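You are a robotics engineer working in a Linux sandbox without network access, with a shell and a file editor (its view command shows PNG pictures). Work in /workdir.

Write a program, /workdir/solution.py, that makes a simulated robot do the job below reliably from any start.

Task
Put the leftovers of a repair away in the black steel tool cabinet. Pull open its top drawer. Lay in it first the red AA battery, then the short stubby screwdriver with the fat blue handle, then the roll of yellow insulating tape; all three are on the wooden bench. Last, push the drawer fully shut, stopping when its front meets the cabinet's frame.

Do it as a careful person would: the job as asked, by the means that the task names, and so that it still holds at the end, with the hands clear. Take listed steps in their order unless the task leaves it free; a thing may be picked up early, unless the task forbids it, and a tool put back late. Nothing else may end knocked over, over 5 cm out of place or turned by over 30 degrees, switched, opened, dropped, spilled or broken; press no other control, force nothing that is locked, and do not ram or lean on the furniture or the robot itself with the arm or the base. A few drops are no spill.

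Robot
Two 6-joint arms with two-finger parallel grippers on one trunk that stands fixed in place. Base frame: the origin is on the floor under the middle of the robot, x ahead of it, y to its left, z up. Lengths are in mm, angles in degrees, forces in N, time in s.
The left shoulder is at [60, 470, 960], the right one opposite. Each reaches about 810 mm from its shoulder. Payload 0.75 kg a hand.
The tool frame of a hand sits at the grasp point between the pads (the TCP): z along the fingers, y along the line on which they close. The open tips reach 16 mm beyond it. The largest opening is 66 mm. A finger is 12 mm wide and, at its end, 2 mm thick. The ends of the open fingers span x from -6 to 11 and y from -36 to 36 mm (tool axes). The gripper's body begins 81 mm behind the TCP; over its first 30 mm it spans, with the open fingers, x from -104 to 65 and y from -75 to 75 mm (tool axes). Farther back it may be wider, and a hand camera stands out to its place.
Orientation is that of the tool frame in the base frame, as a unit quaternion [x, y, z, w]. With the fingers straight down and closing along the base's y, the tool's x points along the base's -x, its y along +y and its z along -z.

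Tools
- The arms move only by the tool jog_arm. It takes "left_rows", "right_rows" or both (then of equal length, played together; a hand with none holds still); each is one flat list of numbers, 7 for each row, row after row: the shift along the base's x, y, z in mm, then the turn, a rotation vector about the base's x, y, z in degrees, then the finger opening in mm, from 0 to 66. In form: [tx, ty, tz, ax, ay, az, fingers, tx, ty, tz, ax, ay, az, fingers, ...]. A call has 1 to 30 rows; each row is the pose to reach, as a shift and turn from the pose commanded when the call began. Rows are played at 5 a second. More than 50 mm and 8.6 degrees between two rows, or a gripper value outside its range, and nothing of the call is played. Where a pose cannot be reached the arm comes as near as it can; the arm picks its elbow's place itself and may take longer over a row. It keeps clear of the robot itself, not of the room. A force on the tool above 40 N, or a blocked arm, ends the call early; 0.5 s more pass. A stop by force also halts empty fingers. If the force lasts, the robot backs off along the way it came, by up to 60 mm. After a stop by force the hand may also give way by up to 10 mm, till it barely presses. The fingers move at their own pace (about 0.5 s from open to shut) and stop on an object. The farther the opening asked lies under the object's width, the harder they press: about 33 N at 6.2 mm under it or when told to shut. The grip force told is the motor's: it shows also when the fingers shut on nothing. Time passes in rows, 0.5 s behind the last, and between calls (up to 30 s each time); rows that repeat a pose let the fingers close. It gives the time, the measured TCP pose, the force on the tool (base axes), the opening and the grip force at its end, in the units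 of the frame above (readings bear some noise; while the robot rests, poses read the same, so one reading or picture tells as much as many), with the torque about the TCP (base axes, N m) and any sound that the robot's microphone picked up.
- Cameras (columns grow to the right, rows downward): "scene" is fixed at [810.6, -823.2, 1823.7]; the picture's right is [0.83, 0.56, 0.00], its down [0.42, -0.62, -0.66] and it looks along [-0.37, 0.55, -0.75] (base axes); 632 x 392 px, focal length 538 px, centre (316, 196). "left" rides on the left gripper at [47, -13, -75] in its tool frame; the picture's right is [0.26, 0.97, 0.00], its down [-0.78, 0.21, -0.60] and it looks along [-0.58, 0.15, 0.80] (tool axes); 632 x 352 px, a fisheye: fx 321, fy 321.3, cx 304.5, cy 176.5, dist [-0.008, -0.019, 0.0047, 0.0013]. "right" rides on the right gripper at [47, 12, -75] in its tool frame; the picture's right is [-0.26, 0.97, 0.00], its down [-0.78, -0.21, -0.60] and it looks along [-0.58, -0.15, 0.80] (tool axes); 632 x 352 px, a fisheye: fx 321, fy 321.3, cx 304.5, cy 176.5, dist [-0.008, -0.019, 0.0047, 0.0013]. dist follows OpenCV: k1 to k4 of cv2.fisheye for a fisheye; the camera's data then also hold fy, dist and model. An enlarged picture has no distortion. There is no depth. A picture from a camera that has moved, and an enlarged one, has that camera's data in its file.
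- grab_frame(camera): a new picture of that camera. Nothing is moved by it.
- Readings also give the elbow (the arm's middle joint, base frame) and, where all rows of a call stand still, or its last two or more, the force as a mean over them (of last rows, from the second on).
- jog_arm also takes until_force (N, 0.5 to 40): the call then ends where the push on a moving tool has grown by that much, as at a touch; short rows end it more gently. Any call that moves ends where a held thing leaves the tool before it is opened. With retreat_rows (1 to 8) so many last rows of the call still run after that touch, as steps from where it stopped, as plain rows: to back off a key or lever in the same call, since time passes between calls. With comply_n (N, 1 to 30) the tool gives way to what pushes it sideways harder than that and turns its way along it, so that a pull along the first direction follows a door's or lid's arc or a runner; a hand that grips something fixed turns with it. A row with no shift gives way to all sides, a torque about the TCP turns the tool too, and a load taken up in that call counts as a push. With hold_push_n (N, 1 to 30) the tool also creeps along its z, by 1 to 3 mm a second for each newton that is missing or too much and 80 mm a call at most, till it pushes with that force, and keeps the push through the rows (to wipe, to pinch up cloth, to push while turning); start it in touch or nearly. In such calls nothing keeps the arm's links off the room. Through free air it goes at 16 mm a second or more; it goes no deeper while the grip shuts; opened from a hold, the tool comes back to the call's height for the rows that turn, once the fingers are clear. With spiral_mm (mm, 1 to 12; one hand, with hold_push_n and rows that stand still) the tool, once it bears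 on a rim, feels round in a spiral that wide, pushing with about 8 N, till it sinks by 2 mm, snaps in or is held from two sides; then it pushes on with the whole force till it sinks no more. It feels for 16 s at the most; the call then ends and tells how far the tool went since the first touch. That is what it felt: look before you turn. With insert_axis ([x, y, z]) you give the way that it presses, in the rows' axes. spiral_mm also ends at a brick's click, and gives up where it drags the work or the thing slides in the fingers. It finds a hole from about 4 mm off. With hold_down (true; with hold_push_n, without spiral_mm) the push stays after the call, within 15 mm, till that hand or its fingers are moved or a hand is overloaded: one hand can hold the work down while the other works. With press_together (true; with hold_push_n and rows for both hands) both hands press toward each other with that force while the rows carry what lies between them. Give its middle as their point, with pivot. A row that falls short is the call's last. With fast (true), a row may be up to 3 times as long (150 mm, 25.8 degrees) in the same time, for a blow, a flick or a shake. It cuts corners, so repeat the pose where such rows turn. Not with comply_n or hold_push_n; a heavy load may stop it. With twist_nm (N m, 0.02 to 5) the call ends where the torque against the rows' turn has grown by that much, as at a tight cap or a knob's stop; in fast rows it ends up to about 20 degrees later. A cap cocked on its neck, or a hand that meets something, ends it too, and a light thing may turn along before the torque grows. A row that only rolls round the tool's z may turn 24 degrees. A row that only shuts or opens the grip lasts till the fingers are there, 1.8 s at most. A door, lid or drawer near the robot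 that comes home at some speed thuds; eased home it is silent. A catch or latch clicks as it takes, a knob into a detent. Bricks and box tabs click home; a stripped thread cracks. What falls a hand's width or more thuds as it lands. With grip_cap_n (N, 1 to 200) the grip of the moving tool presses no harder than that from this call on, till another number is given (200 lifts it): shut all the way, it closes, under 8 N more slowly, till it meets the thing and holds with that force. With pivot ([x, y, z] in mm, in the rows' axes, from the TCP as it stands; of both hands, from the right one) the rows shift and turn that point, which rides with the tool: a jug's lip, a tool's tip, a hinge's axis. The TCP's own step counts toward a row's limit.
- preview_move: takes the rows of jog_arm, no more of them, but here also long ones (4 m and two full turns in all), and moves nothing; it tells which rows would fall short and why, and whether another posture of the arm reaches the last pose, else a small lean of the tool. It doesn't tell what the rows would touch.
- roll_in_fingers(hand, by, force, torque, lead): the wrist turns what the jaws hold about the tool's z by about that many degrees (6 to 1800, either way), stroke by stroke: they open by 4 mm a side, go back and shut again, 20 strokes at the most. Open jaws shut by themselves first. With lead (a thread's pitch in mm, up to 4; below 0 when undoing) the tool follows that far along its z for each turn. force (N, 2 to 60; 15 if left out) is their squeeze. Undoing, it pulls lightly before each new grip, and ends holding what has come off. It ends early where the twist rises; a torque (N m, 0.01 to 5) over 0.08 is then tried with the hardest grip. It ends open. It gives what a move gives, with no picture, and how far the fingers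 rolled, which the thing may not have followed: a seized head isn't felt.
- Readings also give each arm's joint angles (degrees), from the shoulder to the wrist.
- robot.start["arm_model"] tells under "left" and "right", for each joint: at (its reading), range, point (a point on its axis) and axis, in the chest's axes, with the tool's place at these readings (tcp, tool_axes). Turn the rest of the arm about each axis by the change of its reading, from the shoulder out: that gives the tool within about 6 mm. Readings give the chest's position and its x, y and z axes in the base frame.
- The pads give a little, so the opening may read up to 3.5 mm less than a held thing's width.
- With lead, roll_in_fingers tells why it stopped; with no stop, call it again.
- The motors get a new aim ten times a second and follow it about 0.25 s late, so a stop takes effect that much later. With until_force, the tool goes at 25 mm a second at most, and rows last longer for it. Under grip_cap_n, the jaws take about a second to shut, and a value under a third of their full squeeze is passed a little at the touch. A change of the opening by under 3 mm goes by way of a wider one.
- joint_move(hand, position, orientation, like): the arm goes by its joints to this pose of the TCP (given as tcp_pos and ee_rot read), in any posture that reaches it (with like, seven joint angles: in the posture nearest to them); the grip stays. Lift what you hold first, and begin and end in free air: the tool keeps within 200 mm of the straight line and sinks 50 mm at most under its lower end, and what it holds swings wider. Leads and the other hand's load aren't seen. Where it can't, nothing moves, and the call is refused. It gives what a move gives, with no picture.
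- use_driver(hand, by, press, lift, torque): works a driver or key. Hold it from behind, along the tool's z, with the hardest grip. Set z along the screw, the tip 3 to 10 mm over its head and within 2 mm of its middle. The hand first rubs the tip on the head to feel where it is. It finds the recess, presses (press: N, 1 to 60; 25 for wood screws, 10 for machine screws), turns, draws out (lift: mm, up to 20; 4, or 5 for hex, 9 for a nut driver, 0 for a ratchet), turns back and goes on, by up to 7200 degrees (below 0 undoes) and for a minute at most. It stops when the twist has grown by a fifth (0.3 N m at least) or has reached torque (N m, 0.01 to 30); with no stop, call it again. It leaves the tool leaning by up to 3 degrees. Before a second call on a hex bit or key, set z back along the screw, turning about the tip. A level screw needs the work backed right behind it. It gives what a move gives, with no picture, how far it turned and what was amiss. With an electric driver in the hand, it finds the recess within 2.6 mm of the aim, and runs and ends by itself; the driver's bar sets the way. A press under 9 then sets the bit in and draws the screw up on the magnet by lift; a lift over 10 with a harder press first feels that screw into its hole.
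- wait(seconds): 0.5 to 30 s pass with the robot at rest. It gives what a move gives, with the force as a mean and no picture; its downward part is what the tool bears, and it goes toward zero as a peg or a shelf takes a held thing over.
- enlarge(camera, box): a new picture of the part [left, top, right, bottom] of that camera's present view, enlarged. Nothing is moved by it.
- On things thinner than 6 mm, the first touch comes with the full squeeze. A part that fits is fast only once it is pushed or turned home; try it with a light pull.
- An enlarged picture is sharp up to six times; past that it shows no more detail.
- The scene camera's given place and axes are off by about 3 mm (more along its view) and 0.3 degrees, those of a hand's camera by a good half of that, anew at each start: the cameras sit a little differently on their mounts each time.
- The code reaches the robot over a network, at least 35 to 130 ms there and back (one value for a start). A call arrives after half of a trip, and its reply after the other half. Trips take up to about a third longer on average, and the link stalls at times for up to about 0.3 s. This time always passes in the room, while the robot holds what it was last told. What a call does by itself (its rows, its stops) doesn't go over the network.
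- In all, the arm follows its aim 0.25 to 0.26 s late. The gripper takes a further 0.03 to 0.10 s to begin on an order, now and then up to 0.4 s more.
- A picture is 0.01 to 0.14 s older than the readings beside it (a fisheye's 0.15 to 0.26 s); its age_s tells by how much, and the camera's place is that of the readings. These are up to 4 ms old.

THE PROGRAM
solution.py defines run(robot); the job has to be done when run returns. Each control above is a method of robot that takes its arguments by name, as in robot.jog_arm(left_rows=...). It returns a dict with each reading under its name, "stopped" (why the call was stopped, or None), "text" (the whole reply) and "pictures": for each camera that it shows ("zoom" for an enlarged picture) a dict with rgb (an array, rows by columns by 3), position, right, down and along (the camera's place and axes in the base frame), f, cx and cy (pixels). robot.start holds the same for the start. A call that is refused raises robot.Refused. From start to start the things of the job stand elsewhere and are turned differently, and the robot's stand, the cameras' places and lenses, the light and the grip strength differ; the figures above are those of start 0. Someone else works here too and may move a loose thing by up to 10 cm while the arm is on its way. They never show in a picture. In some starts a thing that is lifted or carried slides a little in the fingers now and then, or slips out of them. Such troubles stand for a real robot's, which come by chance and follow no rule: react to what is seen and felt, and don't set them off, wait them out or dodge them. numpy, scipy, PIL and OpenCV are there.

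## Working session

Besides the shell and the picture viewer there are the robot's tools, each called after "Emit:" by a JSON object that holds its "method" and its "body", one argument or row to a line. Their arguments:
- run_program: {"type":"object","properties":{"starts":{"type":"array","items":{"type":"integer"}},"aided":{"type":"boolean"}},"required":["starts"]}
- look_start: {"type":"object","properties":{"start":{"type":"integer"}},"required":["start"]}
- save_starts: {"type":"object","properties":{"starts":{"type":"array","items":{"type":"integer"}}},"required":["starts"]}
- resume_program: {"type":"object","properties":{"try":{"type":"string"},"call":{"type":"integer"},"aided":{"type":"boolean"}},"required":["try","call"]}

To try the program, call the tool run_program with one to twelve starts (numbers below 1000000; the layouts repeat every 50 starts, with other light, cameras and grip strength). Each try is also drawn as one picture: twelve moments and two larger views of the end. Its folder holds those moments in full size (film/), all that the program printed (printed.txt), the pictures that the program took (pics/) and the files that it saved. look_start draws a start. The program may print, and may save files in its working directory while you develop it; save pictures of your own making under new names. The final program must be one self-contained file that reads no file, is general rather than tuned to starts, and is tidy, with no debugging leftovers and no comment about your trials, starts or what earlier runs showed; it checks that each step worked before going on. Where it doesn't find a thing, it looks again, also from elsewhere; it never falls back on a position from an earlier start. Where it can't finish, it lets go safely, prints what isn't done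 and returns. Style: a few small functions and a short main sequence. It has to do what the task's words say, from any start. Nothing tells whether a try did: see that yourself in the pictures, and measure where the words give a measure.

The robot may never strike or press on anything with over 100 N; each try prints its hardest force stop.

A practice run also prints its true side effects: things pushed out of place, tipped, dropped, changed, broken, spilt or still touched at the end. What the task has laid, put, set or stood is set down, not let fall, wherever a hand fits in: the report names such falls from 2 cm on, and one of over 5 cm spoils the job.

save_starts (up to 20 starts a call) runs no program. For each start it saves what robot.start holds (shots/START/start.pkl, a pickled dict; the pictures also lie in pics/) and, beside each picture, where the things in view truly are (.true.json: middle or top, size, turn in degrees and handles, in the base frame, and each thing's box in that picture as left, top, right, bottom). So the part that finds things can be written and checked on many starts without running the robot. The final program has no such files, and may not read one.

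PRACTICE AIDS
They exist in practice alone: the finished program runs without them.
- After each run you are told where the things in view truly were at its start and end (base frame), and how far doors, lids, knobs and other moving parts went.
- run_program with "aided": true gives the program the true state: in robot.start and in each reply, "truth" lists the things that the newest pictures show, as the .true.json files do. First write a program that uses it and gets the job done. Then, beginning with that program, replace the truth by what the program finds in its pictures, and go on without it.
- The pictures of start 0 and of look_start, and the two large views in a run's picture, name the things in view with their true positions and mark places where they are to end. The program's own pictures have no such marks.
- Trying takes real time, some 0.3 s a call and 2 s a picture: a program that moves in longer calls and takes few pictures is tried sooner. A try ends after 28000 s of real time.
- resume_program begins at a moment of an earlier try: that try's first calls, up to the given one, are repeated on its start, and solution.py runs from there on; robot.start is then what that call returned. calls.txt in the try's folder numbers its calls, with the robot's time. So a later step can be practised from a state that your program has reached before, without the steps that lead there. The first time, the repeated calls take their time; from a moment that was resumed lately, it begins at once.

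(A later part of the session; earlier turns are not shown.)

```bash
cd /workdir && wc -l main.py dbg.py && sed -n 1,330p main.py
```

```text
  903 main.py
   72 dbg.py
  975 total
"""Put the battery, the stubby screwdriver and the tape away in the tool cabinet's top drawer.

The right arm works the drawer, the left one looks and carries. Units are mm, degrees and N.
A hand pose is (x, y, z, spin, roll, pitch): with no roll or pitch the fingers point down,
and spin is the heading of the hand's camera. A place is (x, y, z, heading).
"""
from contextlib import suppress
from dataclasses import dataclass
from itertools import combinations, cycle, product

import cv2
import numpy as np
from scipy.optimize import least_squares
from scipy.spatial import cKDTree
from scipy.spatial.transform import Rotation as Rot

# Furniture. The cabinet's frame lies on the floor under the middle of the shut pull's lip.
BENCH_TOP, CABINET_TOP, DRAWER_TOP, PULL_TOP, DRAWER_FLOOR = 850, 838, 800, 795, 738
PULL_DEPTH, PULL_HEIGHT, PULL_END = 32, 24, 292
DRAWER_FRONT, DRAWER_SIDE, DRAWER_TRAVEL = 50, 303, 415
BENCH_FRONT, BENCH_SIDE, CARRY_LEVEL = -198, 350, 920

# Robot. PLAY is how far each joint's aim leads it while it turns back, and forth.
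UPPER_ARM, FOREARM, HAND, STRETCH, MOST_LEAN, TRUNK_FRONT = 305.9, 300, 200, 597, 80, 175
PLAY = np.outer([-1, 1], [.12, 1.2, 0, 0, 0, 0])
FINGERTIPS, CAMERA, OPEN, CREEP = (2, 0, 16), (47, -13, -75), 66, 2.8
TOUR = [(40, 0, 0), (20, 0, 15), (10, 15, 5), (0, 0, 0), (0, 0, 10), (-10, -15, 10), (0, 0, 25), (-35, 0, 5)]


class Unfinished(Exception):
    """A step of the job could not be done."""


class Stopped(Unfinished):
    """A move ended early."""


@dataclass(eq=False)
class Item:
    name: str
    colour: object  # tells its coloured pixels from red, green and blue
    rings: list     # its coloured skin: (place on axis, radius, normal's lean, always shows)
    dip: float      # of its axis, as it lies
    spine: list     # its bulk: balls along its heading, as (place, radius)
    height: float   # of the gripped point over what it lies on
    width: float
    opening: float
    run_in: float   # how far the fingers come in level, where they only just fit round it


ITEMS = [
    Item("battery",
         lambda r, g, b: (r > 1.75 * g) & (r > 1.6 * b) & (r > g + 35) & (g - b < .2 * (r - b)),
         [(-19, 7.1, 0, 1), (19, 7.1, 0, 1)],
         0, [(-24, 7), (-12, 7), (0, 7), (12, 7), (24, 7)], 7, 14, 36, 0),
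    Item("screwdriver",
         lambda r, g, b: (b > 1.22 * r) & (b > 1.13 * g) & (b > r + 15) & (g - r < .5 * (b - r)),
         [(-20, 5, -80, 0), (-17.5, 12, -55, 0), (-12, 17.3, -30, 0),
          (20, 13.8, 0, 1), (29, 14, 20, 1), (31, 11, 85, 1)],
         4, [(-3, 18), (18, 15), (42, 4), (57, 4), (72, 4)], 17, 32, 58, 0),
    Item("tape",
         lambda r, g, b: (g > 50) & ((g - b) / g - abs(r - g) / np.maximum(r, g) > .25),
         [(-9.5, 31, 0, 1), (9.5, 31, 0, 1), (9.5, 31, 90, 0)],
         -90, [(0, 31)], 9.5, 61, OPEN, 28),
]


# ---------------------------------------------------------------- geometry

def unit(v):
    return v / np.linalg.norm(v, axis=-1, keepdims=True)


def wrap(angle):
    return (angle + 180) % 360 - 180


def heading(v):
    return np.degrees(np.arctan2(v[..., 1], v[..., 0]))


def grid(*ranges):
    return np.stack(np.meshgrid(*ranges, indexing="ij"), -1).reshape(-1, len(ranges)).astype(float)


def turned(points, angle):
    """Points turned about the vertical; many angles give as many sets of points."""
    return np.asarray(points) @ Rot.from_euler("z", -angle, degrees=True).as_matrix()


def to_base(place, points):
    origin = place[:3] if place.ndim == 1 else place[:, None, :3]
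    return turned(points, place[..., 3]) + origin


def to_local(place, points):
    return turned(points - place[:3], -place[3])


def attitude(pose):
    return Rot.from_euler("ZXY", pose[..., 3:] * [1, 1, -1] + [0, 0, 180], degrees=True)


def backed_off(pose, back, up):
    return np.r_[to_base(pose, [-back, 0, up]), pose[3:]]


# ---------------------------------------------------------------- arms

class Arm:
    """Moves an arm by true poses, making up for its joints' offsets and play."""

    def __init__(self, robot, side):
        self.robot, self.side = robot, side
        self.mirror = np.array([1, 1 if side == "left" else -1, 1])
        self.shoulder = self.mirror * [60, 470, 960]
        self.offsets, self.lead, self.opening = np.zeros(6), np.zeros(6), OPEN
        self.read(robot.start)

    def read(self, reply):
        self.gap = reply[self.side + "_finger_gap"]
        self.force = np.array(reply[self.side + "_wrist_force"])
        self.joints = self.inverse(np.array(reply[self.side + "_tcp_pos"]),
                                   Rot.from_quat(reply[self.side + "_ee_rot"]), UPPER_ARM + FOREARM - .1)

    def forward(self, q):
        upper = Rot.from_euler("ZY", q[:2], degrees=True)
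        fore = upper * Rot.from_euler("Y", q[2] - 90, degrees=True)
        rot = fore * Rot.from_euler("XYX", q[3:], degrees=True) * Rot.from_euler("Y", np.pi / 2)
        links = upper.apply([0, 0, UPPER_ARM]) + fore.apply([FOREARM, 0, 0]) + rot.apply([0, 0, HAND])
        return self.shoulder + links, rot

    def wrist(self, position, rot):
        return position - rot.apply([0, 0, HAND]) - self.shoulder

    def inverse(self, position, rot, stretch=STRETCH):
        """Joint angles for one pose or many; beyond the arm's stretch, the nearest."""
        wrist = self.wrist(position, rot)
        far = np.minimum(np.linalg.norm(wrist, axis=-1), stretch)
        bend = np.arccos((far**2 - UPPER_ARM**2 - FOREARM**2) / (2 * UPPER_ARM * FOREARM))
        lean = np.arccos(unit(wrist)[..., 2]) - np.arcsin(FOREARM * np.sin(bend) / far)
        swing = np.radians(heading(wrist))
        fore = Rot.from_euler("ZY", np.stack([swing, lean + bend - np.pi / 2], -1))
        rest = (fore.inv() * rot * Rot.from_euler("Y", -np.pi / 2)).as_euler("XYX")
        return np.degrees(np.concatenate([np.stack([swing, lean, bend], -1), rest], -1))

    @property
    def pose(self):
        position, rot = self.forward(self.joints + self.offsets)
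        spin, roll, pitch = rot.as_euler("ZXY", degrees=True)
        return np.r_[position, self.joints[0] + wrap(spin - self.joints[0]), roll, wrap(180 - pitch)]

    def jog(self, rows):
        """Play the rows; gives why they were stopped, or None."""
        reply = self.robot.jog_arm(**{self.side + "_rows": np.ravel(rows).astype(float).tolist()})
        self.read(reply)
        return "out of reach" if "out of reach" in reply["text"] else reply["stopped"]

    def follow(self, path):
        """Pass through true joint angles in one call; gives why it was stopped, or None."""
        before, rows = self.joints, []
        origin, facing = self.forward(before + self.lead)
        for joints in path - self.offsets:
            self.lead = np.clip(self.lead + 4 * (joints - before), *PLAY)
            position, rot = self.forward(joints + self.lead)
            rows.append([*position - origin, *(rot * facing.inv()).as_rotvec(degrees=True), self.opening])
            before = joints
        stopped = self.jog(rows)
        self.lead = np.clip(self.lead + before - self.joints, *PLAY) * (not stopped)
        return stopped

    def travel(self, path):
        """Follow a path to its end. Friction alone can stop the arm, but not twice in one place."""
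        halt = None
        while len(path):
            stopped = self.follow(path[:30])
            done = np.linalg.norm(path - self.joints - self.offsets, axis=1).argmin() if stopped else 30
            path = path[done:]
            if stopped and ("force" not in stopped or len(path) == halt):
                raise Stopped(f"the {self.side} arm was stopped ({stopped})")
            halt = len(path) if stopped else None

    def aim(self, poses):
        return self.inverse(poses[..., :3], attitude(poses))

    def swing(self, goal):
        """Go to the goal through free air, all joints turning evenly."""
        start, end = self.joints + self.offsets, self.aim(goal)
        marks = [self.forward(joints) for joints in np.linspace(start, end, 11)]
        count = 10 * max(max(np.linalg.norm(q - p) / 21, (s * r.inv()).magnitude() / .1)
                         for (p, r), (q, s) in zip(marks, marks[1:]))
        self.travel(np.linspace(start, end, int(count) + 2)[1:])

    def move(self, goal, step=20):
        """Go to the goal on a straight line."""
        way = goal - self.pose
        count = max(np.linalg.norm(way[:3]) / step, np.abs(way[3:]).sum() / 5)
        self.travel(self.aim(np.linspace(self.pose, goal, int(count) + 2)[1:]))

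    def nudge(self, goal):
        """A small move that leaves the shoulder, which sticks, where it is."""
        start = self.joints + self.offsets

        def misfit(free):
            position, rot = self.forward(np.insert(free, 1, start[1]))
            return np.r_[position - goal[:3], 1.3 * (rot * attitude(goal).inv()).as_rotvec(degrees=True)]

        self.follow(np.insert(least_squares(misfit, np.delete(start, 1)).x, 1, start[1])[None])

    def settle(self, goal, step=12):
        for _ in range(2):
            if abs(self.pose - goal).max() > 6:
                self.move(goal, step)
        for _ in range(2):
            miss = goal - self.pose
            if (abs(miss[:3]) > [1.2, 1.2, 3]).any():
                self.nudge(self.pose + np.clip(miss, -6, 6))

    def rise(self, level, step=15):
        goal = backed_off(self.pose, 0, level - self.pose[2])
        for _ in range(2):
            if self.pose[2] < level - 8:
                self.move(goal, step)

    def stand_aside(self):
        self.rise(CARRY_LEVEL)
        self.swing(np.r_[self.shoulder + self.mirror * [280, 120, 70], 0, 0, 0])

    def grip(self, opening):
        self.opening = opening
        for _ in range(3):
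            if not self.jog([[0, 0, 0, 0, 0, 0, opening]] * 3):
                break

    def holds(self, item):
        return self.opening == 0 and item.width - 7 < self.gap < min(item.width + 9, OPEN - 1.5)

    def release(self):
        """Open just enough to let go, and lift the hand off."""
        if self.opening == 0:
            self.grip(min(self.gap + 12, OPEN))
        self.rise(min(self.pose[2] + 35, CARRY_LEVEL), step=6)
        self.rise(CARRY_LEVEL)
        self.opening = OPEN

    def feel(self, way, limit=12, fine=False):
        """Creep along way till the hand stalls or the push on it grows by limit; False if neither happens."""
        start, along, gone, push = self.pose, unit(np.array(way, float)), [0], [self.force]
        while gone[-1] < np.linalg.norm(way):
            if fine:
                self.nudge(start + np.r_[along * (gone[-1] + CREEP), 0, 0, 0])
            else:
                self.jog([[*along * CREEP, 0, 0, 0, self.opening]])
            gone.append((self.pose - start)[:3] @ along)
            push.append(self.force)
            slowed = len(gone) > 2 and gone[-1] - gone[-3] < CREEP
            if len(gone) > 4 and gone[-1] - gone[-5] < CREEP or slowed and (push[-5:][0] - push[-1]) @ along > limit:
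                return True
        return False

    def touch_down(self, depth):
        """Feel downward for a surface and ease off it again."""
        touched = self.feel([0, 0, -depth], fine=True)
        self.nudge(backed_off(self.pose, 0, 7 * touched))
        return touched

    def view(self, target, far, spin=0, roll=0, pitch=0):
        """Point the camera at a target from that far away, without stretching."""
        pose = np.r_[target, heading(target - self.shoulder) + spin, roll, pitch]
        pose[:3] -= attitude(pose).apply(self.mirror * (CAMERA + far * np.array([-.5, .14, .85])))
        wrist = self.wrist(pose[:3], attitude(pose))
        pose[:2] -= unit(wrist[:2]) * max(0, np.linalg.norm(wrist) - STRETCH + 40)
        self.opening = OPEN
        self.swing(pose)

    def mounted(self, picture, offsets):
        """A picture of this hand, with its camera where those joint offsets put it."""
        position, rot = self.forward(picture["joints"] + offsets)
        eye, right, down, along = rot.apply(picture["mount"])
        return dict(picture, position=position + eye, right=right, down=down, along=along)

    def look(self, at=None, radius=0):
        self.read(self.robot.wait(seconds=.5))
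        picture = photograph(self.robot, self.side)
        position, rot = self.forward(self.joints)
        mount = rot.inv().apply([picture["position"] - position, *axes(picture)])
        picture = self.mounted(dict(picture, joints=self.joints, mount=mount), self.offsets)
        return picture if at is None else enlarged(self.robot, self.side, picture, at, radius)


# ---------------------------------------------------------------- cameras

def photograph(robot, camera):
    return robot.grab_frame(camera=camera)["pictures"][camera]


def enlarged(robot, camera, picture, at, radius):
    """A sharper picture of what lies round a point in that camera's present picture."""
    size = np.array(picture["rgb"].shape[1::-1])
    half = max(30, picture["f"] * radius / np.linalg.norm(at - picture["position"]))
    middle = np.clip(project(picture, at), 0, size)
    box = np.clip([middle - half, middle + half], 0, size).astype(int).ravel().tolist()
    zoom = robot.enlarge(camera=camera, box=box)["pictures"]["zoom"]
    return dict(zoom, **{key: picture[key] for key in ("position", "right", "down", "along")})


def axes(picture):
    return np.array([picture["right"], picture["down"], picture["along"]])


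def lens(picture):
    """Angles off the camera's axis, and how many pixels from the centre they show."""
    angle = np.linspace(0, 1.4, 500)
    if "dist" in picture:
        return angle, picture["f"] * angle * np.polyval([*picture["dist"][::-1], 1], angle**2)
    return angle, picture["f"] * np.tan(angle)


def project(picture, points):
    ray = unit((points - picture["position"]) @ axes(picture).T)
    out = np.interp(np.arccos(ray[..., 2:]), *lens(picture))
    return unit(ray[..., :2] + 1e-9) * out + [picture["cx"] - .5, picture["cy"] - .5]


def rays(picture, pixels):
    off = np.reshape(pixels, (-1, 2)) - np.array([picture["cx"] - .5, picture["cy"] - .5]) + 1e-9
    angle = np.interp(np.linalg.norm(off, axis=1, keepdims=True), *lens(picture)[::-1])
    return np.c_[unit(off) * np.sin(angle), np.cos(angle)] @ axes(picture)
```

```bash
cd /workdir && sed -n 330,640p main.py
```

```text
def on_level(picture, ray, level):
    return picture["position"] + ray * (level - picture["position"][2]) / min(ray[2], -1e-3)


def past_fingers(picture, points):
    """Which points a hand's camera sees between or beyond its open fingers."""
    eye = picture["mount"][0]
    ray = (points - picture["position"]) @ axes(picture).T @ picture["mount"][1:]
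    crossing = eye - ray * eye[0] / np.minimum(ray[..., :1], -1e-3)
    return (crossing[..., 2] > 30) | (abs(crossing[..., 1] - eye[1] / 4) < 23)


def colours(pictures, points):
    """The brightest colour that the pictures show at each point, or NaN where none shows it."""
    found = np.full(points.shape, np.nan)
    for picture in pictures:
        pixel = np.rint(project(picture, points)).astype(int)
        seen = ((pixel >= 0) & (pixel < picture["rgb"].shape[1::-1])).all(-1)
        if "mount" in picture:
            seen &= past_fingers(picture, points)
        smooth = cv2.GaussianBlur(picture["rgb"], (3, 3), .7)
        found[seen] = np.fmax(found[seen], smooth[pixel[seen][:, 1], pixel[seen][:, 0]])
    return found


# ---------------------------------------------------------------- finding things

def contrast(pictures, places, line, lights, darks):
    """For each place, how much brighter one side of a line in its frame is than the other."""
    def shade(shift):
        return np.log(8 + colours(pictures, to_base(places, line + shift)).mean(-1))
    rise = np.min([shade(s) for s in lights], 0) - np.max([shade(s) for s in darks], 0)
    return np.nansum(np.tanh(rise), 1) / (np.isfinite(rise).sum(1) + len(line) / 4)


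def pull_score(pictures, places, rim=True):
    """How well each place fits the bright pull with the dark cabinet behind it."""
    behind = rim & (pictures[0]["position"][0] > places[:, 0] + PULL_DEPTH)
    places = places + np.outer(np.where(behind, CABINET_TOP, DRAWER_TOP), [0, 0, 1, 0])
    return contrast(pictures, places, grid([PULL_DEPTH], range(-200, 281, 12), [0]),
                    [[-3, 0, 0]], grid([3, 28, 52], [0], [0]))


def side_score(pictures, places):
    """How well each place fits the pull's left end and the bench's edge beside the cabinet."""
    edge = grid(range(60, 300, 12), [BENCH_SIDE], [BENCH_TOP])
    end = grid(range(2, 26, 4), [PULL_END], [PULL_TOP])
    return (contrast(pictures, places, edge, grid([0], [4, 20], [0]), grid([0], [-4, -30, -70], [0]))
            + contrast(pictures, places, edge, [[0, 15, 0]], [[0, -25, 0]])
            + contrast(pictures, places, end, [[0, -4, 0]], [[0, 4, 0]]) / 2)


def find_cabinet(pictures, near, span, turn):
    """The shut cabinet's place, within span and turn of near, or None."""
    place = near
    for share in (1, .3, .08):
        shifts, turns = np.linspace(-span, span, 161) * share, np.linspace(-turn, turn, 25) * share
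        places = place + grid(shifts, [0], [0], turns)
        place = places[pull_score(pictures, places).argmax()]
        places = place + np.outer(shifts, np.r_[turned([0, 1, 0], place[3]), 0])
        place = places[side_score(pictures, places).argmax()]
    sure = pull_score(pictures, place[None]) > .3 and side_score(pictures, place[None]) > .4
    return place if sure else None


def find_slide(pictures, cabinet, near):
    """How far the drawer is out, within 60 mm of near, or None."""
    slides = near + np.arange(-60, 60, .5)
    score = pull_score(pictures, cabinet - np.outer(slides, np.r_[turned([1, 0, 0], cabinet[3]), 0]), False)
    return slides[score.argmax()] if score.max() > .3 else None


def outlines(picture, item, level, allowed):
    """The rays round each group of patches in the item's colour that lie where allowed."""
    smooth = cv2.GaussianBlur(picture["rgb"].astype(np.float32), (3, 3), .7) + 1
    mask = item.colour(*cv2.split(smooth)).astype(np.uint8)
    patches = []
    for contour in cv2.findContours(mask, cv2.RETR_EXTERNAL, cv2.CHAIN_APPROX_NONE)[0]:
        outline = rays(picture, contour)
        spot = on_level(picture, outline.mean(0), level)
        scale = np.linalg.norm(spot - picture["position"]) / picture["f"]
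        if len(contour) > 4 and (cv2.contourArea(contour) + len(contour) / 2) * scale**2 > 12 and allowed(spot):
            patches.append((spot, outline))
    link = np.ptp([ring[0] for ring in item.rings]) + 10
    groups = {tuple(i for i, (other, _) in enumerate(patches) if np.linalg.norm(other - spot) < link)
              for spot, _ in patches}
    return [np.vstack([patches[i][1] for i in group]) for group in groups]


def skin(item):
    """Points of the item's coloured skin, their normals, and which of them always show."""
    along, radius, lean, sure = np.repeat(item.rings, 60, 0).T
    angle, lean = np.radians(6 * np.arange(len(along))), np.radians(lean)
    ring = np.c_[np.cos(angle), np.sin(angle)]
    dip = Rot.from_euler("y", item.dip, degrees=True)
    return (dip.apply(np.c_[along, radius[:, None] * ring]),
            dip.apply(np.c_[np.sin(lean), np.cos(lean)[:, None] * ring]), sure > 0)


def fit(picture, item, outline, level, known_heading):
    """Match the item's shape to an outline's extent in 24 directions; gives (misfit in mm, place)."""
    eye, view = picture["position"], unit(outline.mean(0))
    spot = on_level(picture, view, level)
    far = np.linalg.norm(spot - eye)
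    across = Rot.from_rotvec(np.outer(np.arange(0, 360, 15), view), degrees=True).apply(
        unit(np.cross(view, picture["down"])))
    points, normals, sure = skin(item)
    if known_heading is None:
        sure[:] = True

    def extent(ray):
        return far * (ray @ across.T) / (ray @ view)[:, None]

    def misfit(v):
        ray = to_base(v[:4], points) - eye
        averted = np.maximum(0, (turned(normals, v[3]) * unit(ray)).sum(1, keepdims=True))
        model = extent(ray) - 40 * averted + v[4] * far / picture["f"]
        astray = 0 if known_heading is None else v[3] - known_heading
        return np.r_[np.clip(seen, model[sure].max(0), model.max(0)) - seen,
                     .3 * (v[2] - level), .25 * astray, 1.5 * v[4]]

    seen = extent(outline).max(0)
    headings = range(0, 360, 60) if known_heading is None else [known_heading]
    best = min((least_squares(misfit, np.r_[spot, h, 0], max_nfev=25) for h in headings),
               key=lambda result: result.cost)
    return np.sqrt(best.cost / 12), best.x[:4]


def detect(picture, item, surface, allowed, known_heading=None):
    """The item's place on a surface, or None where the picture does not show it whole."""
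    level = surface + item.height
    known_heading = known_heading if len(item.spine) > 1 else 0
    fits = [fit(picture, item, outline, level, known_heading)
            for outline in outlines(picture, item, level, allowed)]
    error, place = min(fits, key=lambda f: f[0], default=(np.inf, None))
    return place if error < 1.3 else None


def around(place, radius):
    return lambda spot: np.linalg.norm(spot[:2] - place[:2]) < radius


def matches(views):
    """Features that two views share, as (one view's index, the other's, pixels, pixels)."""
    sift = cv2.SIFT_create(contrastThreshold=.02)
    features = [sift.detectAndCompute(cv2.cvtColor(view["rgb"], cv2.COLOR_RGB2GRAY), None) for view in views]
    for (i, (these, a)), (j, (those, b)) in combinations(enumerate(features), 2):
        found = cv2.BFMatcher().knnMatch(a, b, k=2) if min(len(these), len(those)) > 1 else []
        pairs = np.reshape([these[m.queryIdx].pt + those[m.trainIdx].pt
                            for m, rival in found if m.distance < .7 * rival.distance], (-1, 4))
        pairs = pairs[np.linalg.norm(pairs[:, :2] - pairs[:, 2:], axis=1) > 8]
        yield i, j, pairs[:, :2], pairs[:, 2:]


def joint_offsets(arm, views, landmarks):
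    """The arm's joint offsets that make its views agree with each other and with items on the bench."""
    shared, sightings = list(matches(views)), []
    for (i, view), (k, (item, place)) in product(enumerate(views), enumerate(landmarks.items())):
        seen = detect(view, item, BENCH_TOP, around(place, 60), place[3])
        if seen is not None:
            sightings.append((i, k, project(view, seen[:3]), np.r_[place[:2], BENCH_TOP + item.height]))

    def misfit(v):
        now, shifts = [arm.mounted(view, v[:6]) for view in views], v[6:].reshape(-1, 2)
        errors = [v[:6] * [.08, .1, .1, .02, .02, .02]] * 3 + [v[6:] * .008]
        for i, j, these, those in shared:
            base = now[i]["position"] - now[j]["position"]
            a, b = np.cross(rays(now[i], these), base), rays(now[j], those)
            errors.append(np.degrees((a * b).sum(1) / np.sqrt((a**2 + np.cross(b, base)**2).sum(1) + 1)))
        for i, k, pixel, point in sightings:
            errors += [.08 * (project(now[i], point + [*shifts[k], 0]) - pixel)] * 6
        return np.concatenate(errors)

    limits = np.r_[4, 2, 2, 10, 8, 10, [60] * 2 * len(landmarks)]
    v = np.zeros(len(limits))
    for scale in (2, .5, .15):
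        v = least_squares(misfit, v, loss="cauchy", f_scale=scale, bounds=(-limits, limits), max_nfev=30).x
    return v[:6]


def calibrate(arm, middle, landmarks):
    """Look at a part of the bench from all round, and set the arm's joint offsets by that."""
    views = []
    for target, angles in zip(cycle([*landmarks.values(), middle]), TOUR):
        arm.view((middle + target[:3]) / 2, 290, *angles)
        views.append(arm.look())
    arm.offsets = joint_offsets(arm, views, landmarks)


# ---------------------------------------------------------------- choosing hand poses

def hand_balls(opening):
    """A hand's bulk as balls (x, y, z, radius) in the tool frame."""
    half = opening / 2
    side = np.array([(2, half, 11, 5), (2, half, 0, 9), (-6, half + 6, -15, 8), (9, half + 6, -15, 8),
                     (-13, half + 14, -35, 10), (12, half + 14, -35, 10), (-18, half + 17, -58, 12),
                     (20, half + 17, -58, 12), (-10, 57, -90, 16), (10, 57, -90, 16), (53, 14, -84, 12)])
    middle = [(0, 0, -110, 36), (0, 0, -155, 36), (0, 0, -200, 36), (-78, 0, -125, 36)]
    return np.vstack([side, side * [1, -1, 1, 1], middle])


def item_balls(item):
    return np.array([(along, 0, 0, radius) for along, radius in item.spine])


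def holding(item, spots, angles):
    """The hand poses at those angles that hold the item at those spots, fingertips on the surface."""
    poses = np.c_[np.broadcast_to(spots, angles.shape), angles]
    rot, (roll, pitch) = attitude(poses), np.abs(np.sin(np.radians(angles[:, 1:]))).T
    fingers = rot.apply([0, 0, 1])
    depth = (item.height - 5 * pitch - item.width / 2 * roll) / -fingers[:, 2]
    poses[:, :3] += fingers * depth[:, None] - rot.apply(FINGERTIPS)
    return poses


def strain(arm, poses):
    """How far each pose lies beyond the arm's reach or its wrist's easy range."""
    joints = np.abs(arm.aim(poses) - arm.offsets)
    excess = [joints[:, 1] - MOST_LEAN, joints[:, 3] - 70, 17 - joints[:, 4], joints[:, 5] - 150,
              np.linalg.norm(arm.wrist(poses[:, :3], attitude(poses)), axis=1) - STRETCH + 3]
    return np.maximum(excess, 0).sum(0)


def crowding(centres, radii, points, blocks):
    """The cost of each set of balls coming within 18 mm of loose points or, worse, of furniture."""
    def lack(room):
        return np.maximum(18 - (room - radii).min(1), 0)**2
    cost = lack(cKDTree(points).query(centres, distance_upper_bound=60)[0]) / 10
    for frame, low, high in blocks:
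        local = to_local(frame, centres)
        cost += lack(np.linalg.norm(local - np.clip(local, low, high), axis=-1)) / 4
    return cost


def hand_crowding(poses, opening, points, blocks):
    balls = hand_balls(opening)
    centres = poses[:, None, :3] + balls[:, :3] @ attitude(poses).inv().as_matrix()
    return crowding(centres, balls[:, 3], points, blocks)


def bulk(item, place):
    """Points over the item's surface."""
    shell = unit(grid([-1, -.4, .4, 1], [-1, -.4, .4, 1], [0, 1]))
    return to_base(place, np.vstack([ball[:3] + shell * np.minimum(ball[3], [99, 99, item.height])
                                     for ball in item_balls(item)]))


# ---------------------------------------------------------------- the job

class Job:
    def __init__(self, robot):
        self.robot, self.left, self.right = robot, Arm(robot, "left"), Arm(robot, "right")
        self.cabinet = self.drawer = self.slide = self.contents = self.hooked = self.relay = None
        self.places = {}

    def use(self, arm):
        """Clear the way for one arm."""
        (self.left if arm is self.right else self.right).stand_aside()
        return arm

    # Looking.

    def scene(self, at=None, radius=0):
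        picture = photograph(self.robot, "scene")
        return picture if at is None else enlarged(self.robot, "scene", picture, at, radius)

    def pan(self, spins):
        """Pictures from over the drawer's left side."""
        arm, pictures = self.use(self.left), []
        arm.opening = OPEN
        stand = to_base(self.cabinet, [TRUNK_FRONT + 210 - self.cabinet[0], 320, BENCH_TOP + 80])
        for spin in spins:
            arm.swing(np.r_[stand, self.cabinet[3] + spin, 0, 8])
            pictures.append(arm.look())
        return pictures

    def bench_middle(self):
        return to_base(self.cabinet, [0, BENCH_SIDE + 140, BENCH_TOP])

    def over_bench(self, spot):
        x, y, _ = to_local(self.cabinet, spot)
        return BENCH_FRONT - 25 < x < 260 and BENCH_SIDE - 25 < y < 800

    def over_drawer(self, spot):
        x, y, _ = to_local(self.drawer, spot)
        return DRAWER_FRONT - 15 < x < self.slide + 100 and abs(y) < DRAWER_SIDE + 15

    def take_stock(self, items):
        """Note where the scene camera shows these items on the bench."""
        picture = self.scene(self.bench_middle(), 280)
        seen = {item: detect(picture, item, BENCH_TOP, self.over_bench) for item in items}
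        self.places.update({item: place for item, place in seen.items() if place is not None})

    def get_bearings(self):
        """Find the cabinet and the items, and calibrate the left arm on them."""
        ahead, pictures = np.array([620., -220, 0, 0]), [self.scene()]
        self.left.stand_aside()
        self.cabinet = find_cabinet(pictures + [self.scene()], ahead, 240, 12)
        if self.cabinet is None:
            self.cabinet = ahead + [0, 0, 60, 0]
            self.cabinet = find_cabinet(self.pan([0, -25, -50, -75]), ahead, 240, 12)
        if self.cabinet is None:
            raise Unfinished("the cabinet was not found")
        self.take_stock(ITEMS)
        calibrate(self.left, self.bench_middle(), self.places)
        self.cabinet = find_cabinet(self.pan([-15, -40, -65]), self.cabinet, 60, 6)
        if self.cabinet is None:
            raise Unfinished("the top drawer's pull was not found")

    def survey_drawer(self):
```

```bash
cd /workdir && sed -n 640,1000p main.py; cat dbg.py; cat ed.py lg.py rg.sh off.py
```

```text
    def survey_drawer(self):
        """Measure how far the drawer is out and map what lies in it; gives floor points and their colours."""
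        pictures = self.pan([-130, -105, -80, -55, -30])
        self.slide = find_slide(pictures, self.cabinet, self.slide)
        if self.slide is None:
            raise Unfinished("the drawer is not seen to be open")
        self.drawer = np.r_[to_base(self.cabinet, [-self.slide, 0, 0]), self.cabinet[3]]
        xs, ys = np.arange(DRAWER_FRONT + 10, self.slide + 20, 1.5), np.arange(-180, DRAWER_SIDE - 20, 1.5)
        floor = to_base(self.drawer, grid(xs, ys, [DRAWER_FLOOR + 7])).reshape(len(xs), len(ys), 3)
        rgb = np.nan_to_num(colours(pictures, floor)).astype(np.uint8)
        self.contents = floor[cv2.absdiff(rgb, cv2.medianBlur(rgb, 31)).max(-1) > 40]
        return floor, rgb

    def shows_in_drawer(self, item, place):
        floor, rgb = self.survey_drawer()
        near = np.linalg.norm(floor - place[:3], axis=-1) < 45
        return item.colour(*rgb[near].T + 1.).sum() > 15

    def searches(self, near):
        """Pictures in which to seek an item: first where it was, then all over bench and drawer."""
        yield self.scene(near, 180)
        self.use(self.left).stand_aside()
        yield self.scene(near, 180)
        yield self.scene(near, 400)
        spots = grid([-130, 0, 130], [420, 540, 660], [BENCH_TOP])
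        spots = np.vstack([spots, grid(np.arange(110 - self.slide, 0, 100), [230, 110, -10], [DRAWER_FLOOR])])
        for spot in [near, *sorted(to_base(self.cabinet, spots), key=lambda s: np.linalg.norm((s - near)[:2]))]:
            self.left.view(spot, BENCH_TOP + 240 - spot[2])
            yield self.left.look(spot, 140)

    def locate(self, item, near):
        """The item's place and the surface on which it lies."""
        for picture in self.searches(near):
            for surface, allowed in (BENCH_TOP, self.over_bench), (DRAWER_FLOOR, self.over_drawer):
                place = detect(picture, item, surface, allowed)
                if place is not None:
                    return place, surface
        raise Unfinished(f"the {item.name} was not found")

    # Planning.

    def loose(self):
        """Points over the loose things that hand and load keep clear of."""
        return np.vstack([self.contents, *(bulk(item, place) for item, place in self.places.items())])

    def blocks(self, surface):
        """The furniture round the drawer's floor, as (frame, low corner, high corner)."""
        return [] if surface == BENCH_TOP else [
            (self.cabinet, [BENCH_FRONT, BENCH_SIDE, 0], [600, 2000, BENCH_TOP]),
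            (self.cabinet, [PULL_DEPTH - 2, -BENCH_SIDE, 0], [600, BENCH_SIDE, CABINET_TOP]),
            (self.drawer, [0, -DRAWER_SIDE, 0], [DRAWER_FRONT, DRAWER_SIDE + 15, DRAWER_TOP]),
            (self.drawer, [0, DRAWER_SIDE, 0], [600, DRAWER_SIDE + 15, PULL_TOP - 5])]

    def berths(self, arm):
        """Where this arm sets things down: the surface, spots on it, the hand's spin and a cost for each."""
        if arm is self.left and self.relay:
            spots = to_base(self.cabinet, grid(range(BENCH_FRONT + 50, 40, 10),
                                               range(BENCH_SIDE + 50, BENCH_SIDE + 200, 10), [BENCH_TOP]))
            way = self.right.shoulder - spots
            return BENCH_TOP, spots, heading(way), np.linalg.norm(way, axis=1) / 8
        inset, ys = (20, range(0, DRAWER_SIDE - 20, 8)) if arm is self.left else (80, range(-120, 100, 8))
        spots = to_base(self.drawer, grid(np.arange(DRAWER_FRONT + inset, self.slide + 20 - inset, 8), ys, [DRAWER_FLOOR]))
        return DRAWER_FLOOR, spots, heading(spots - arm.shoulder), np.zeros(len(spots))

    def plan_lay(self, arm, item, half_turn=0, pitch=25):
        """A hand pose and a free place for the item; the items to come keep their room."""
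        surface, spots, spins, costs = self.berths(arm)
        options = grid(range(len(spots)), range(-30, 31, 15), [0], range(15, 51, 5))
        index, kept = options[:, 0].astype(int), np.empty((0, 3))
        angles = options[:, 1:] + np.outer(spins[index], [1, 0, 0])
        for each in [item] if self.relay else ITEMS[ITEMS.index(item):][::-1]:
            places, balls = np.c_[spots[index] + [0, 0, each.height], angles[:, 0] + half_turn], item_balls(each)
            poses = holding(each, places[:, :3], angles)
            cost = (costs[index] + strain(arm, poses) + abs(options[:, 1]) / 6 + angles[:, 2] / 3
                    + abs(angles[:, 2] - pitch) * (each is item) / 2
                    + hand_crowding(poses, min(each.width + 14, OPEN), self.loose(), self.blocks(surface))
                    + crowding(to_base(places, balls[:, :3]), balls[:, 3],
                               np.vstack([self.loose(), kept]), self.blocks(surface)))
            kept = np.vstack([kept, bulk(each, places[cost.argmin()])])
        return poses[cost.argmin()], places[cost.argmin()]

    def plan_grasp(self, arm, item, place, surface):
        """The hand pose that takes the item squarely, at about the pitch at which it will be laid."""
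        radial = heading(place[:3] - arm.shoulder)
        angles = grid(radial + np.arange(-110, 111, 2.5), range(-30, 31, 3), np.arange(0, 56, 2.5))
        askew = abs(wrap(2 * (angles[:, 0] - place[3]))) / 2 * (len(item.spine) > 1)
        poses = holding(item, place[:3], angles)
        cost = (strain(arm, poses) + askew**2 / 10 + angles[:, 1]**2 * item.width / item.height / 16
                + (angles[:, 2] - self.plan_lay(arm, item)[0][5])**2 / 25 + abs(angles[:, 0] - radial) / 10
                + hand_crowding(poses, item.opening, self.loose(), self.blocks(surface)))
        return poses[cost.argmin()]

    # Carrying.

    def sight(self, arm, item, place, surface):
        """Hover before the item and measure it from close by; gives its place and a grasp, or None."""
        if not arm.offsets.any():
            calibrate(arm, to_base(self.cabinet, [BENCH_FRONT + 60, BENCH_SIDE + 40, BENCH_TOP]), {item: place})
        for _ in range(3):
            grasp = self.plan_grasp(arm, item, place, surface)
            hover = backed_off(grasp, 20 + 50 * np.tan(np.radians(grasp[5])), 55)
            arm.rise(CARRY_LEVEL)
            arm.swing(backed_off(hover, 0, BENCH_TOP - surface + 20))
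            arm.settle(hover)
            seen = detect(arm.look(place[:3], 75), item, surface, around(place, 70), place[3])
            if seen is None:
                break
            shift, place = seen - place, seen
            if np.linalg.norm(shift) < 25:
                return place, grasp + [*shift[:3], 0, 0, 0]
        return None

    def pick(self, arm, item, grasp):
        arm.opening = item.opening
        arm.move(backed_off(grasp, item.run_in, 40), step=12)
        arm.settle(backed_off(grasp, item.run_in, 12), step=8)
        arm.settle(backed_off(grasp, 0, 9), step=4)
        arm.touch_down(22)
        arm.grip(0)
        return arm.holds(item)

    def lay(self, arm, item, place):
        """Carry the held item to its berth and set it down; gives its place, or None if it is lost."""
        pose, place = self.plan_lay(arm, item, 180 * (abs(wrap(arm.pose[3] - place[3])) > 90), arm.pose[5])
        legs = [lambda: arm.rise(CARRY_LEVEL, step=10),
                lambda: arm.swing(backed_off(pose, 12, CARRY_LEVEL - pose[2])),
                lambda: arm.settle(backed_off(pose, 0, 50)),
                lambda: arm.move(backed_off(pose, 0, 12), step=6)]
        for leg in legs:
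            leg()
            if not arm.holds(item):
                return None
        if not arm.touch_down(45):
            raise Unfinished(f"nothing was felt under the {item.name}")
        return place if arm.holds(item) else None

    def carrier(self, place):
        """The arm that takes an item from this place."""
        left, right = (np.linalg.norm(place[:2] - arm.shoulder[:2]) for arm in (self.left, self.right))
        return self.right if right < FAR and (self.relay or left > FAR) else self.left

    def put_away(self, item):
        self.take_stock(ITEMS[ITEMS.index(item):])
        near = self.places.pop(item, self.bench_middle())[:3]
        for _ in range(10):
            place, surface = self.locate(item, near)
            arm, laid = self.use(self.carrier(place)), None
            try:
                sighted = self.sight(arm, item, place, surface)
                if sighted and self.pick(arm, item, sighted[1]):
                    laid = self.lay(arm, item, sighted[0])
            except Stopped:
                if arm.holds(item):
                    raise
            near = np.r_[arm.pose[:2], BENCH_TOP if self.over_bench(arm.pose[:3]) else DRAWER_FLOOR]
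            arm.release()
            if laid is not None and laid[2] < BENCH_TOP and self.shows_in_drawer(item, laid):
                self.places[item] = laid
                return
        raise Unfinished(f"the {item.name} could not be carried")

    # The drawer.

    def at_drawer(self, x, z, spin=0, roll=0, pitch=0, inward=210):
        """A pose of the right hand before the cabinet, on a line that far inward of its shoulder."""
        y = np.clip(self.right.shoulder[1] + inward - self.cabinet[1], -200, 200)
        return np.r_[to_base(self.cabinet, [x, y, z]), self.cabinet[3] + spin, roll, pitch]

    def pull_handle(self):
        """Pinch the pull from the front and draw it as far as the wrist has room before the trunk."""
        def level(x, z, spin=105):
            return self.at_drawer(x, z, spin, -82, 0, 300)

        arm = self.use(self.right)
        for z in PULL_TOP - PULL_HEIGHT / 2 + np.array([0, 12, -12]):
            arm.opening = 62
            arm.move(level(-70, max(z, min(arm.pose[2], CARRY_LEVEL))))
            arm.settle(level(-70, z), step=20)
            arm.move(level(-40, z), step=8)
            arm.move(level(-15, z), step=6)
            arm.feel(turned([60, 0, 0], self.cabinet[3]))
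            x = to_local(self.cabinet, arm.pose[:3])[0] - 9
            arm.settle(level(x, z))
            out = min(arm.pose[0] - TRUNK_FRONT - 255, 220)
            arm.grip(0)
            if abs(arm.gap - PULL_HEIGHT) < 7:
                z = arm.pose[2]
                arm.move(level(x - 25, z), step=4)
                arm.move(level(x - out, z), step=10)
            held = abs(arm.gap - PULL_HEIGHT) < 7
            arm.grip(62)
            self.slide = x - to_local(self.cabinet, arm.pose[:3])[0]
            arm.move(level(x - self.slide - 42, z, 125), step=8)
            if held and self.slide > out - 20:
                return
        raise Unfinished("the drawer's pull could not be drawn")

    def open_drawer(self):
        """Start the drawer by its pull, then draw it on with the fingers behind its front."""
        arm, depth = self.right, PULL_TOP - 7
        self.pull_handle()
        arm.rise(CARRY_LEVEL)
        arm.grip(0)
        x = DRAWER_FRONT + 38 - self.slide
        arm.move(self.at_drawer(x, CARRY_LEVEL))
        arm.settle(self.at_drawer(x, depth))
        end = max(TRUNK_FRONT + 115 - self.cabinet[0], DRAWER_FRONT + 15 - DRAWER_TRAVEL)
        arm.move(self.at_drawer(end + 20, depth), step=8)
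        arm.move(self.at_drawer(end, depth), step=3)
        self.hooked = to_local(self.cabinet, arm.pose[:3])[0]
        self.slide = DRAWER_FRONT + 15 - self.hooked
        arm.settle(self.at_drawer(self.hooked + 12, depth + 10), step=6)
        self.survey_drawer()
        floor = to_base(self.drawer, [150, 130, 0]) - self.left.shoulder
        corner = to_base(self.cabinet, [BENCH_FRONT + 60, BENCH_SIDE + 60, 0]) - self.right.shoulder
        self.relay = np.linalg.norm(corner[:2]) < FAR - 15 < np.linalg.norm(floor[:2])

    def shut_drawer(self):
        """Push the pull with the shut fingers, easing the drawer home, and see that it is shut."""
        depth, x = PULL_TOP - 7, self.hooked - DRAWER_FRONT - 33
        self.right.offsets = np.zeros(6)

        def pushing(x, z):
            return self.at_drawer(x, z, pitch=np.interp(self.cabinet[0] + x, [400, 660], [0, 38]))

        for limit in 22, 28, 34:
            arm = self.use(self.right)
            arm.grip(0)
            arm.swing(pushing(x, CARRY_LEVEL))
            arm.settle(pushing(x, depth + 40))
            arm.move(pushing(x, depth), step=5)
            arm.move(pushing(-90, depth), step=8)
            arm.move(pushing(-45, depth), step=5)
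            arm.feel(turned([65, 0, 0], self.cabinet[3]), limit)
            arm.move(pushing(-60, depth + 10), step=10)
            self.slide = find_slide(self.pan([-15, -40, -65]), self.cabinet, 40)
            if self.slide is not None and self.slide < 3:
                return
            x = -150
        raise Unfinished("the drawer does not go home")

    def let_go(self):
        """Set down what a hand still holds, and take both hands away."""
        for arm in self.left, self.right:
            with suppress(Unfinished, self.robot.Refused):
                if any(arm.holds(item) for item in ITEMS) and abs(arm.pose[4]) < 45:
                    arm.feel([0, 0, DRAWER_FLOOR - arm.pose[2]])
                if arm.opening == 0:
                    arm.grip(min(arm.gap + 14, OPEN))
                arm.stand_aside()


def run(robot):
    job = Job(robot)
    steps = [("find the cabinet", job.get_bearings), ("open the top drawer", job.open_drawer)]
    steps += [(f"lay the {item.name} in the drawer", lambda item=item: job.put_away(item)) for item in ITEMS]
    steps += [("shut the drawer", job.shut_drawer)]
    try:
        while steps:
            steps[0][1]()
            steps.pop(0)
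    except (Unfinished, robot.Refused) as trouble:
        print(f"Stopped: {trouble}. Not done: {'; '.join(name for name, _ in steps)}.")
    job.let_go()


# ======== development logging ========
import pickle as _pk, traceback as _tb
np.set_printoptions(suppress=True,precision=1,linewidth=200)
_LOG=[];_T={};_S={'t':0,'n':0}
def _log(*a): _LOG.append(f"[{_S['n']} {_S['t']:.0f}s] "+' '.join(str(x) for x in a))
def _fmt(x):
    if isinstance(x,Item):return x.name
    if isinstance(x,Arm):return x.side
    if isinstance(x,np.ndarray):return str(x) if x.size<10 else f'<{x.shape}>'
    if isinstance(x,(tuple,list)):return '('+','.join(_fmt(y) for y in x)+')' if len(x)<5 else '[..]'
    if isinstance(x,(float,np.floating)):return f'{x:.2f}'
    if isinstance(x,dict) or callable(x) or isinstance(x,Job):return '.'
    return str(x)
def _wrap(owner,name,extra=None):
    f=owner[name] if isinstance(owner,dict) else getattr(owner,name)
    def g(*a,**k):
        r=f(*a,**k);_log(name.upper(),' '.join(_fmt(x) for x in a),'->',_fmt(r),extra(a,r) if extra else '');return r
    if isinstance(owner,dict):owner[name]=g
    else:setattr(owner,name,g)
def _tr(item):
    t=_T.get({'battery':'aa battery','screwdriver':'stubby screwdriver','tape':'insulating tape'}[item.name])
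    return f"TRUE {t.get('handles',[t['centre']])[0]} {t.get('yaw')} tilt {t.get('tilt')}" if t else ''
def _dr(*a):
    t=_T.get('top drawer cabinet drawer');return f"TRUE {t['handles'][0]} {t['now']}" if t else ''
_G=globals()
_wrap(_G,'find_cabinet',lambda a,r:(_dr(),None if r is None else _fmt((pull_score(a[0],r[None])[0],side_score(a[0],r[None])[0]))));_wrap(_G,'find_slide',_dr);_wrap(_G,'fit')
_wrap(_G,'detect',lambda a,r:_tr(a[1]))
_cal=joint_offsets
def joint_offsets(*a):
    n=len(_LOG);r=_cal(*a);k=sum('DETECT' in l and '-> None' not in l for l in _LOG[n:]);del _LOG[n:];_log('CALIBRATE',_fmt(r),k,'sightings');return r
for _n in ['plan_lay','plan_grasp','pick','lay','locate','sight']:_wrap(Job,_n)
_wrap(Job,'put_away',lambda a,r:_tr(a[1]))
def _sv(a,r):
    j=a[0];_pk.dump(dict(offsets=j.left.offsets,places={i.name:p for i,p in j.places.items()})|{k:v for k,v in vars(j).items() if k not in('robot','left','right','places')},open(f"state{_S['n']}.pkl",'wb'));return len(j.contents)
_wrap(Job,'survey_drawer',_sv)
_wrap(Job,'shows_in_drawer');_wrap(Arm,'feel',lambda a,r:f'at {a[0].pose}');_wrap(Arm,'settle',lambda a,r:f'off {a[0].pose-a[1]}');_wrap(Arm,'grip',lambda a,r:a[0].gap)
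class _R:
    def __init__(s,r):s.r=r;s.start=r.start;s.Refused=r.Refused
    def __getattr__(s,n):
        def f(**k):
            _S['n']+=1
            r=getattr(s.r,n)(**k);_S['t']=r.get('time_s',_S['t'])
            for t in r.get('truth') or []:_T[t['name']]=t
            if n=='jog_arm':
                h='left' if 'left_rows' in k else 'right';rows=k[h+'_rows']
                ex=[l for l in r['text'].split('\n') if not l.startswith(('left_','right_','chest','time_s','left joints','right joints','stops so far'))]
                _log('  jog',h[0],len(rows)//7,np.array(rows[-7:-4]),'->',np.array(r[h+'_tcp_pos']),'F',np.array(r[h+'_wrist_force']).round().astype(int),'gap',r[h+'_finger_gap'],'q',np.array(r[h+'_joint angles'])[3:].round().astype(int),*(['!!',ex] if ex else []))
            return r
        return f
_run=run
def run(robot):
    try:_run(_R(robot))
    except Exception:_log(_tb.format_exc());print(_tb.format_exc()[-600:])
    open('log.txt','w').write('\n'.join(_LOG)+'\n')
def _overlay(pics,H,sl,tag,pts=None):
    ims=[]
    for p in pics:
        im=(255*(cv2.resize(p['rgb'][...,::-1],None,fx=1.5,fy=1.5,interpolation=cv2.INTER_CUBIC)/255.)**.7).astype('u1')
        for P,c in [(grid([-sl],range(-292,293,8),[795]),(0,0,255)),(grid([32-sl],range(-292,293,8),[800]),(0,255,0)),(grid([30],range(-292,340,8),[838]),(255,0,0)),(grid(range(-198,300,8),[350],[850]),(0,255,255)),(grid(np.arange(55-sl,56,8),[299],[788]),(255,0,255))]:
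            for u in project(p,to_base(H,P)):cv2.circle(im,tuple(((u+.5)*1.5).astype(int).tolist()),1,c,-1)
        if pts is not None and len(pts):
            for u in project(p,pts[::3]):cv2.circle(im,tuple(((u+.5)*1.5).astype(int).tolist()),0,(255,255,0),-1)
        ims.append(im[:,200:750] if 'mount' in p else im)
    cv2.imwrite(f"ov{_S['n']:03d}_{tag}.png",np.hstack(ims))
_fc=find_cabinet
def find_cabinet(*a):
    r=_fc(*a);_overlay(a[0],a[1] if r is None else r,0,'cab');return r
_fs=find_slide
def find_slide(*a):
    r=_fs(*a);_overlay(a[0],a[1],a[2] if r is None else r,'slide');return r
def ed(*pairs,f='main.py'):
    s=open(f).read()
    for a,b in zip(pairs[::2],pairs[1::2]):
        assert s.count(a)==1,(s.count(a),a)
        s=s.replace(a,b)
    open(f,'w').write(s)
    open('solution.py','w').write(open('main.py').read()+open('dbg.py').read())
import sys,re,glob
pat=sys.argv[2] if len(sys.argv)>2 else 'CALIB|FIND_|FEEL|GRIP left 0|PUT_AWAY|SIGHT|!!|Error|File|-> None TRUE'
for d in sorted(glob.glob(f'runs/{sys.argv[1]}*/log.txt')):
    print('==',d)
    for l in open(d):
        if re.search(pat,l):
            l=re.sub(r'\s+',' ',l).replace('[ ','[').replace('. ',' ').replace(' ]',']').replace('(the readings are from after the stop)','').replace('; the commanded pose is now the measured one','')
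            print(l[:int(sys.argv[3]) if len(sys.argv)>3 else 260])
#!/bin/bash
awk -F'[[ ]' -v a=$2 -v b=$3 '($2>=a&&$2<=b)' runs/$1/log.txt | tr -s ' ' | cut -c1-${4:-170}
from dev import *
from main import *
import main
class FR:
    def __init__(s,start): s.start=pickle.load(open(f'shots/{start}/start.pkl','rb'))
def handpics(run,start,side='left'):
    r=FR(start);a=Arm(r,side);p=r.start['pictures'][side];p={k:np.array(v) if isinstance(v,list) else v for k,v in p.items()}
    pos,rot=a.forward(a.joints);mount=rot.inv().apply([p['position']-pos,*axes(p)])
    out=[]
    for f in sorted(glob.glob(f'{run}/pics/*_{side}.png'))[1:]:
        p=load(f);rot=Rot.from_matrix(axes(p).T@mount[1:]);pos=p['position']-rot.apply(mount[0])
        out.append(dict(p,joints=a.inverse(pos,rot,605.8),mount=mount,file=f))
    return a,out
```

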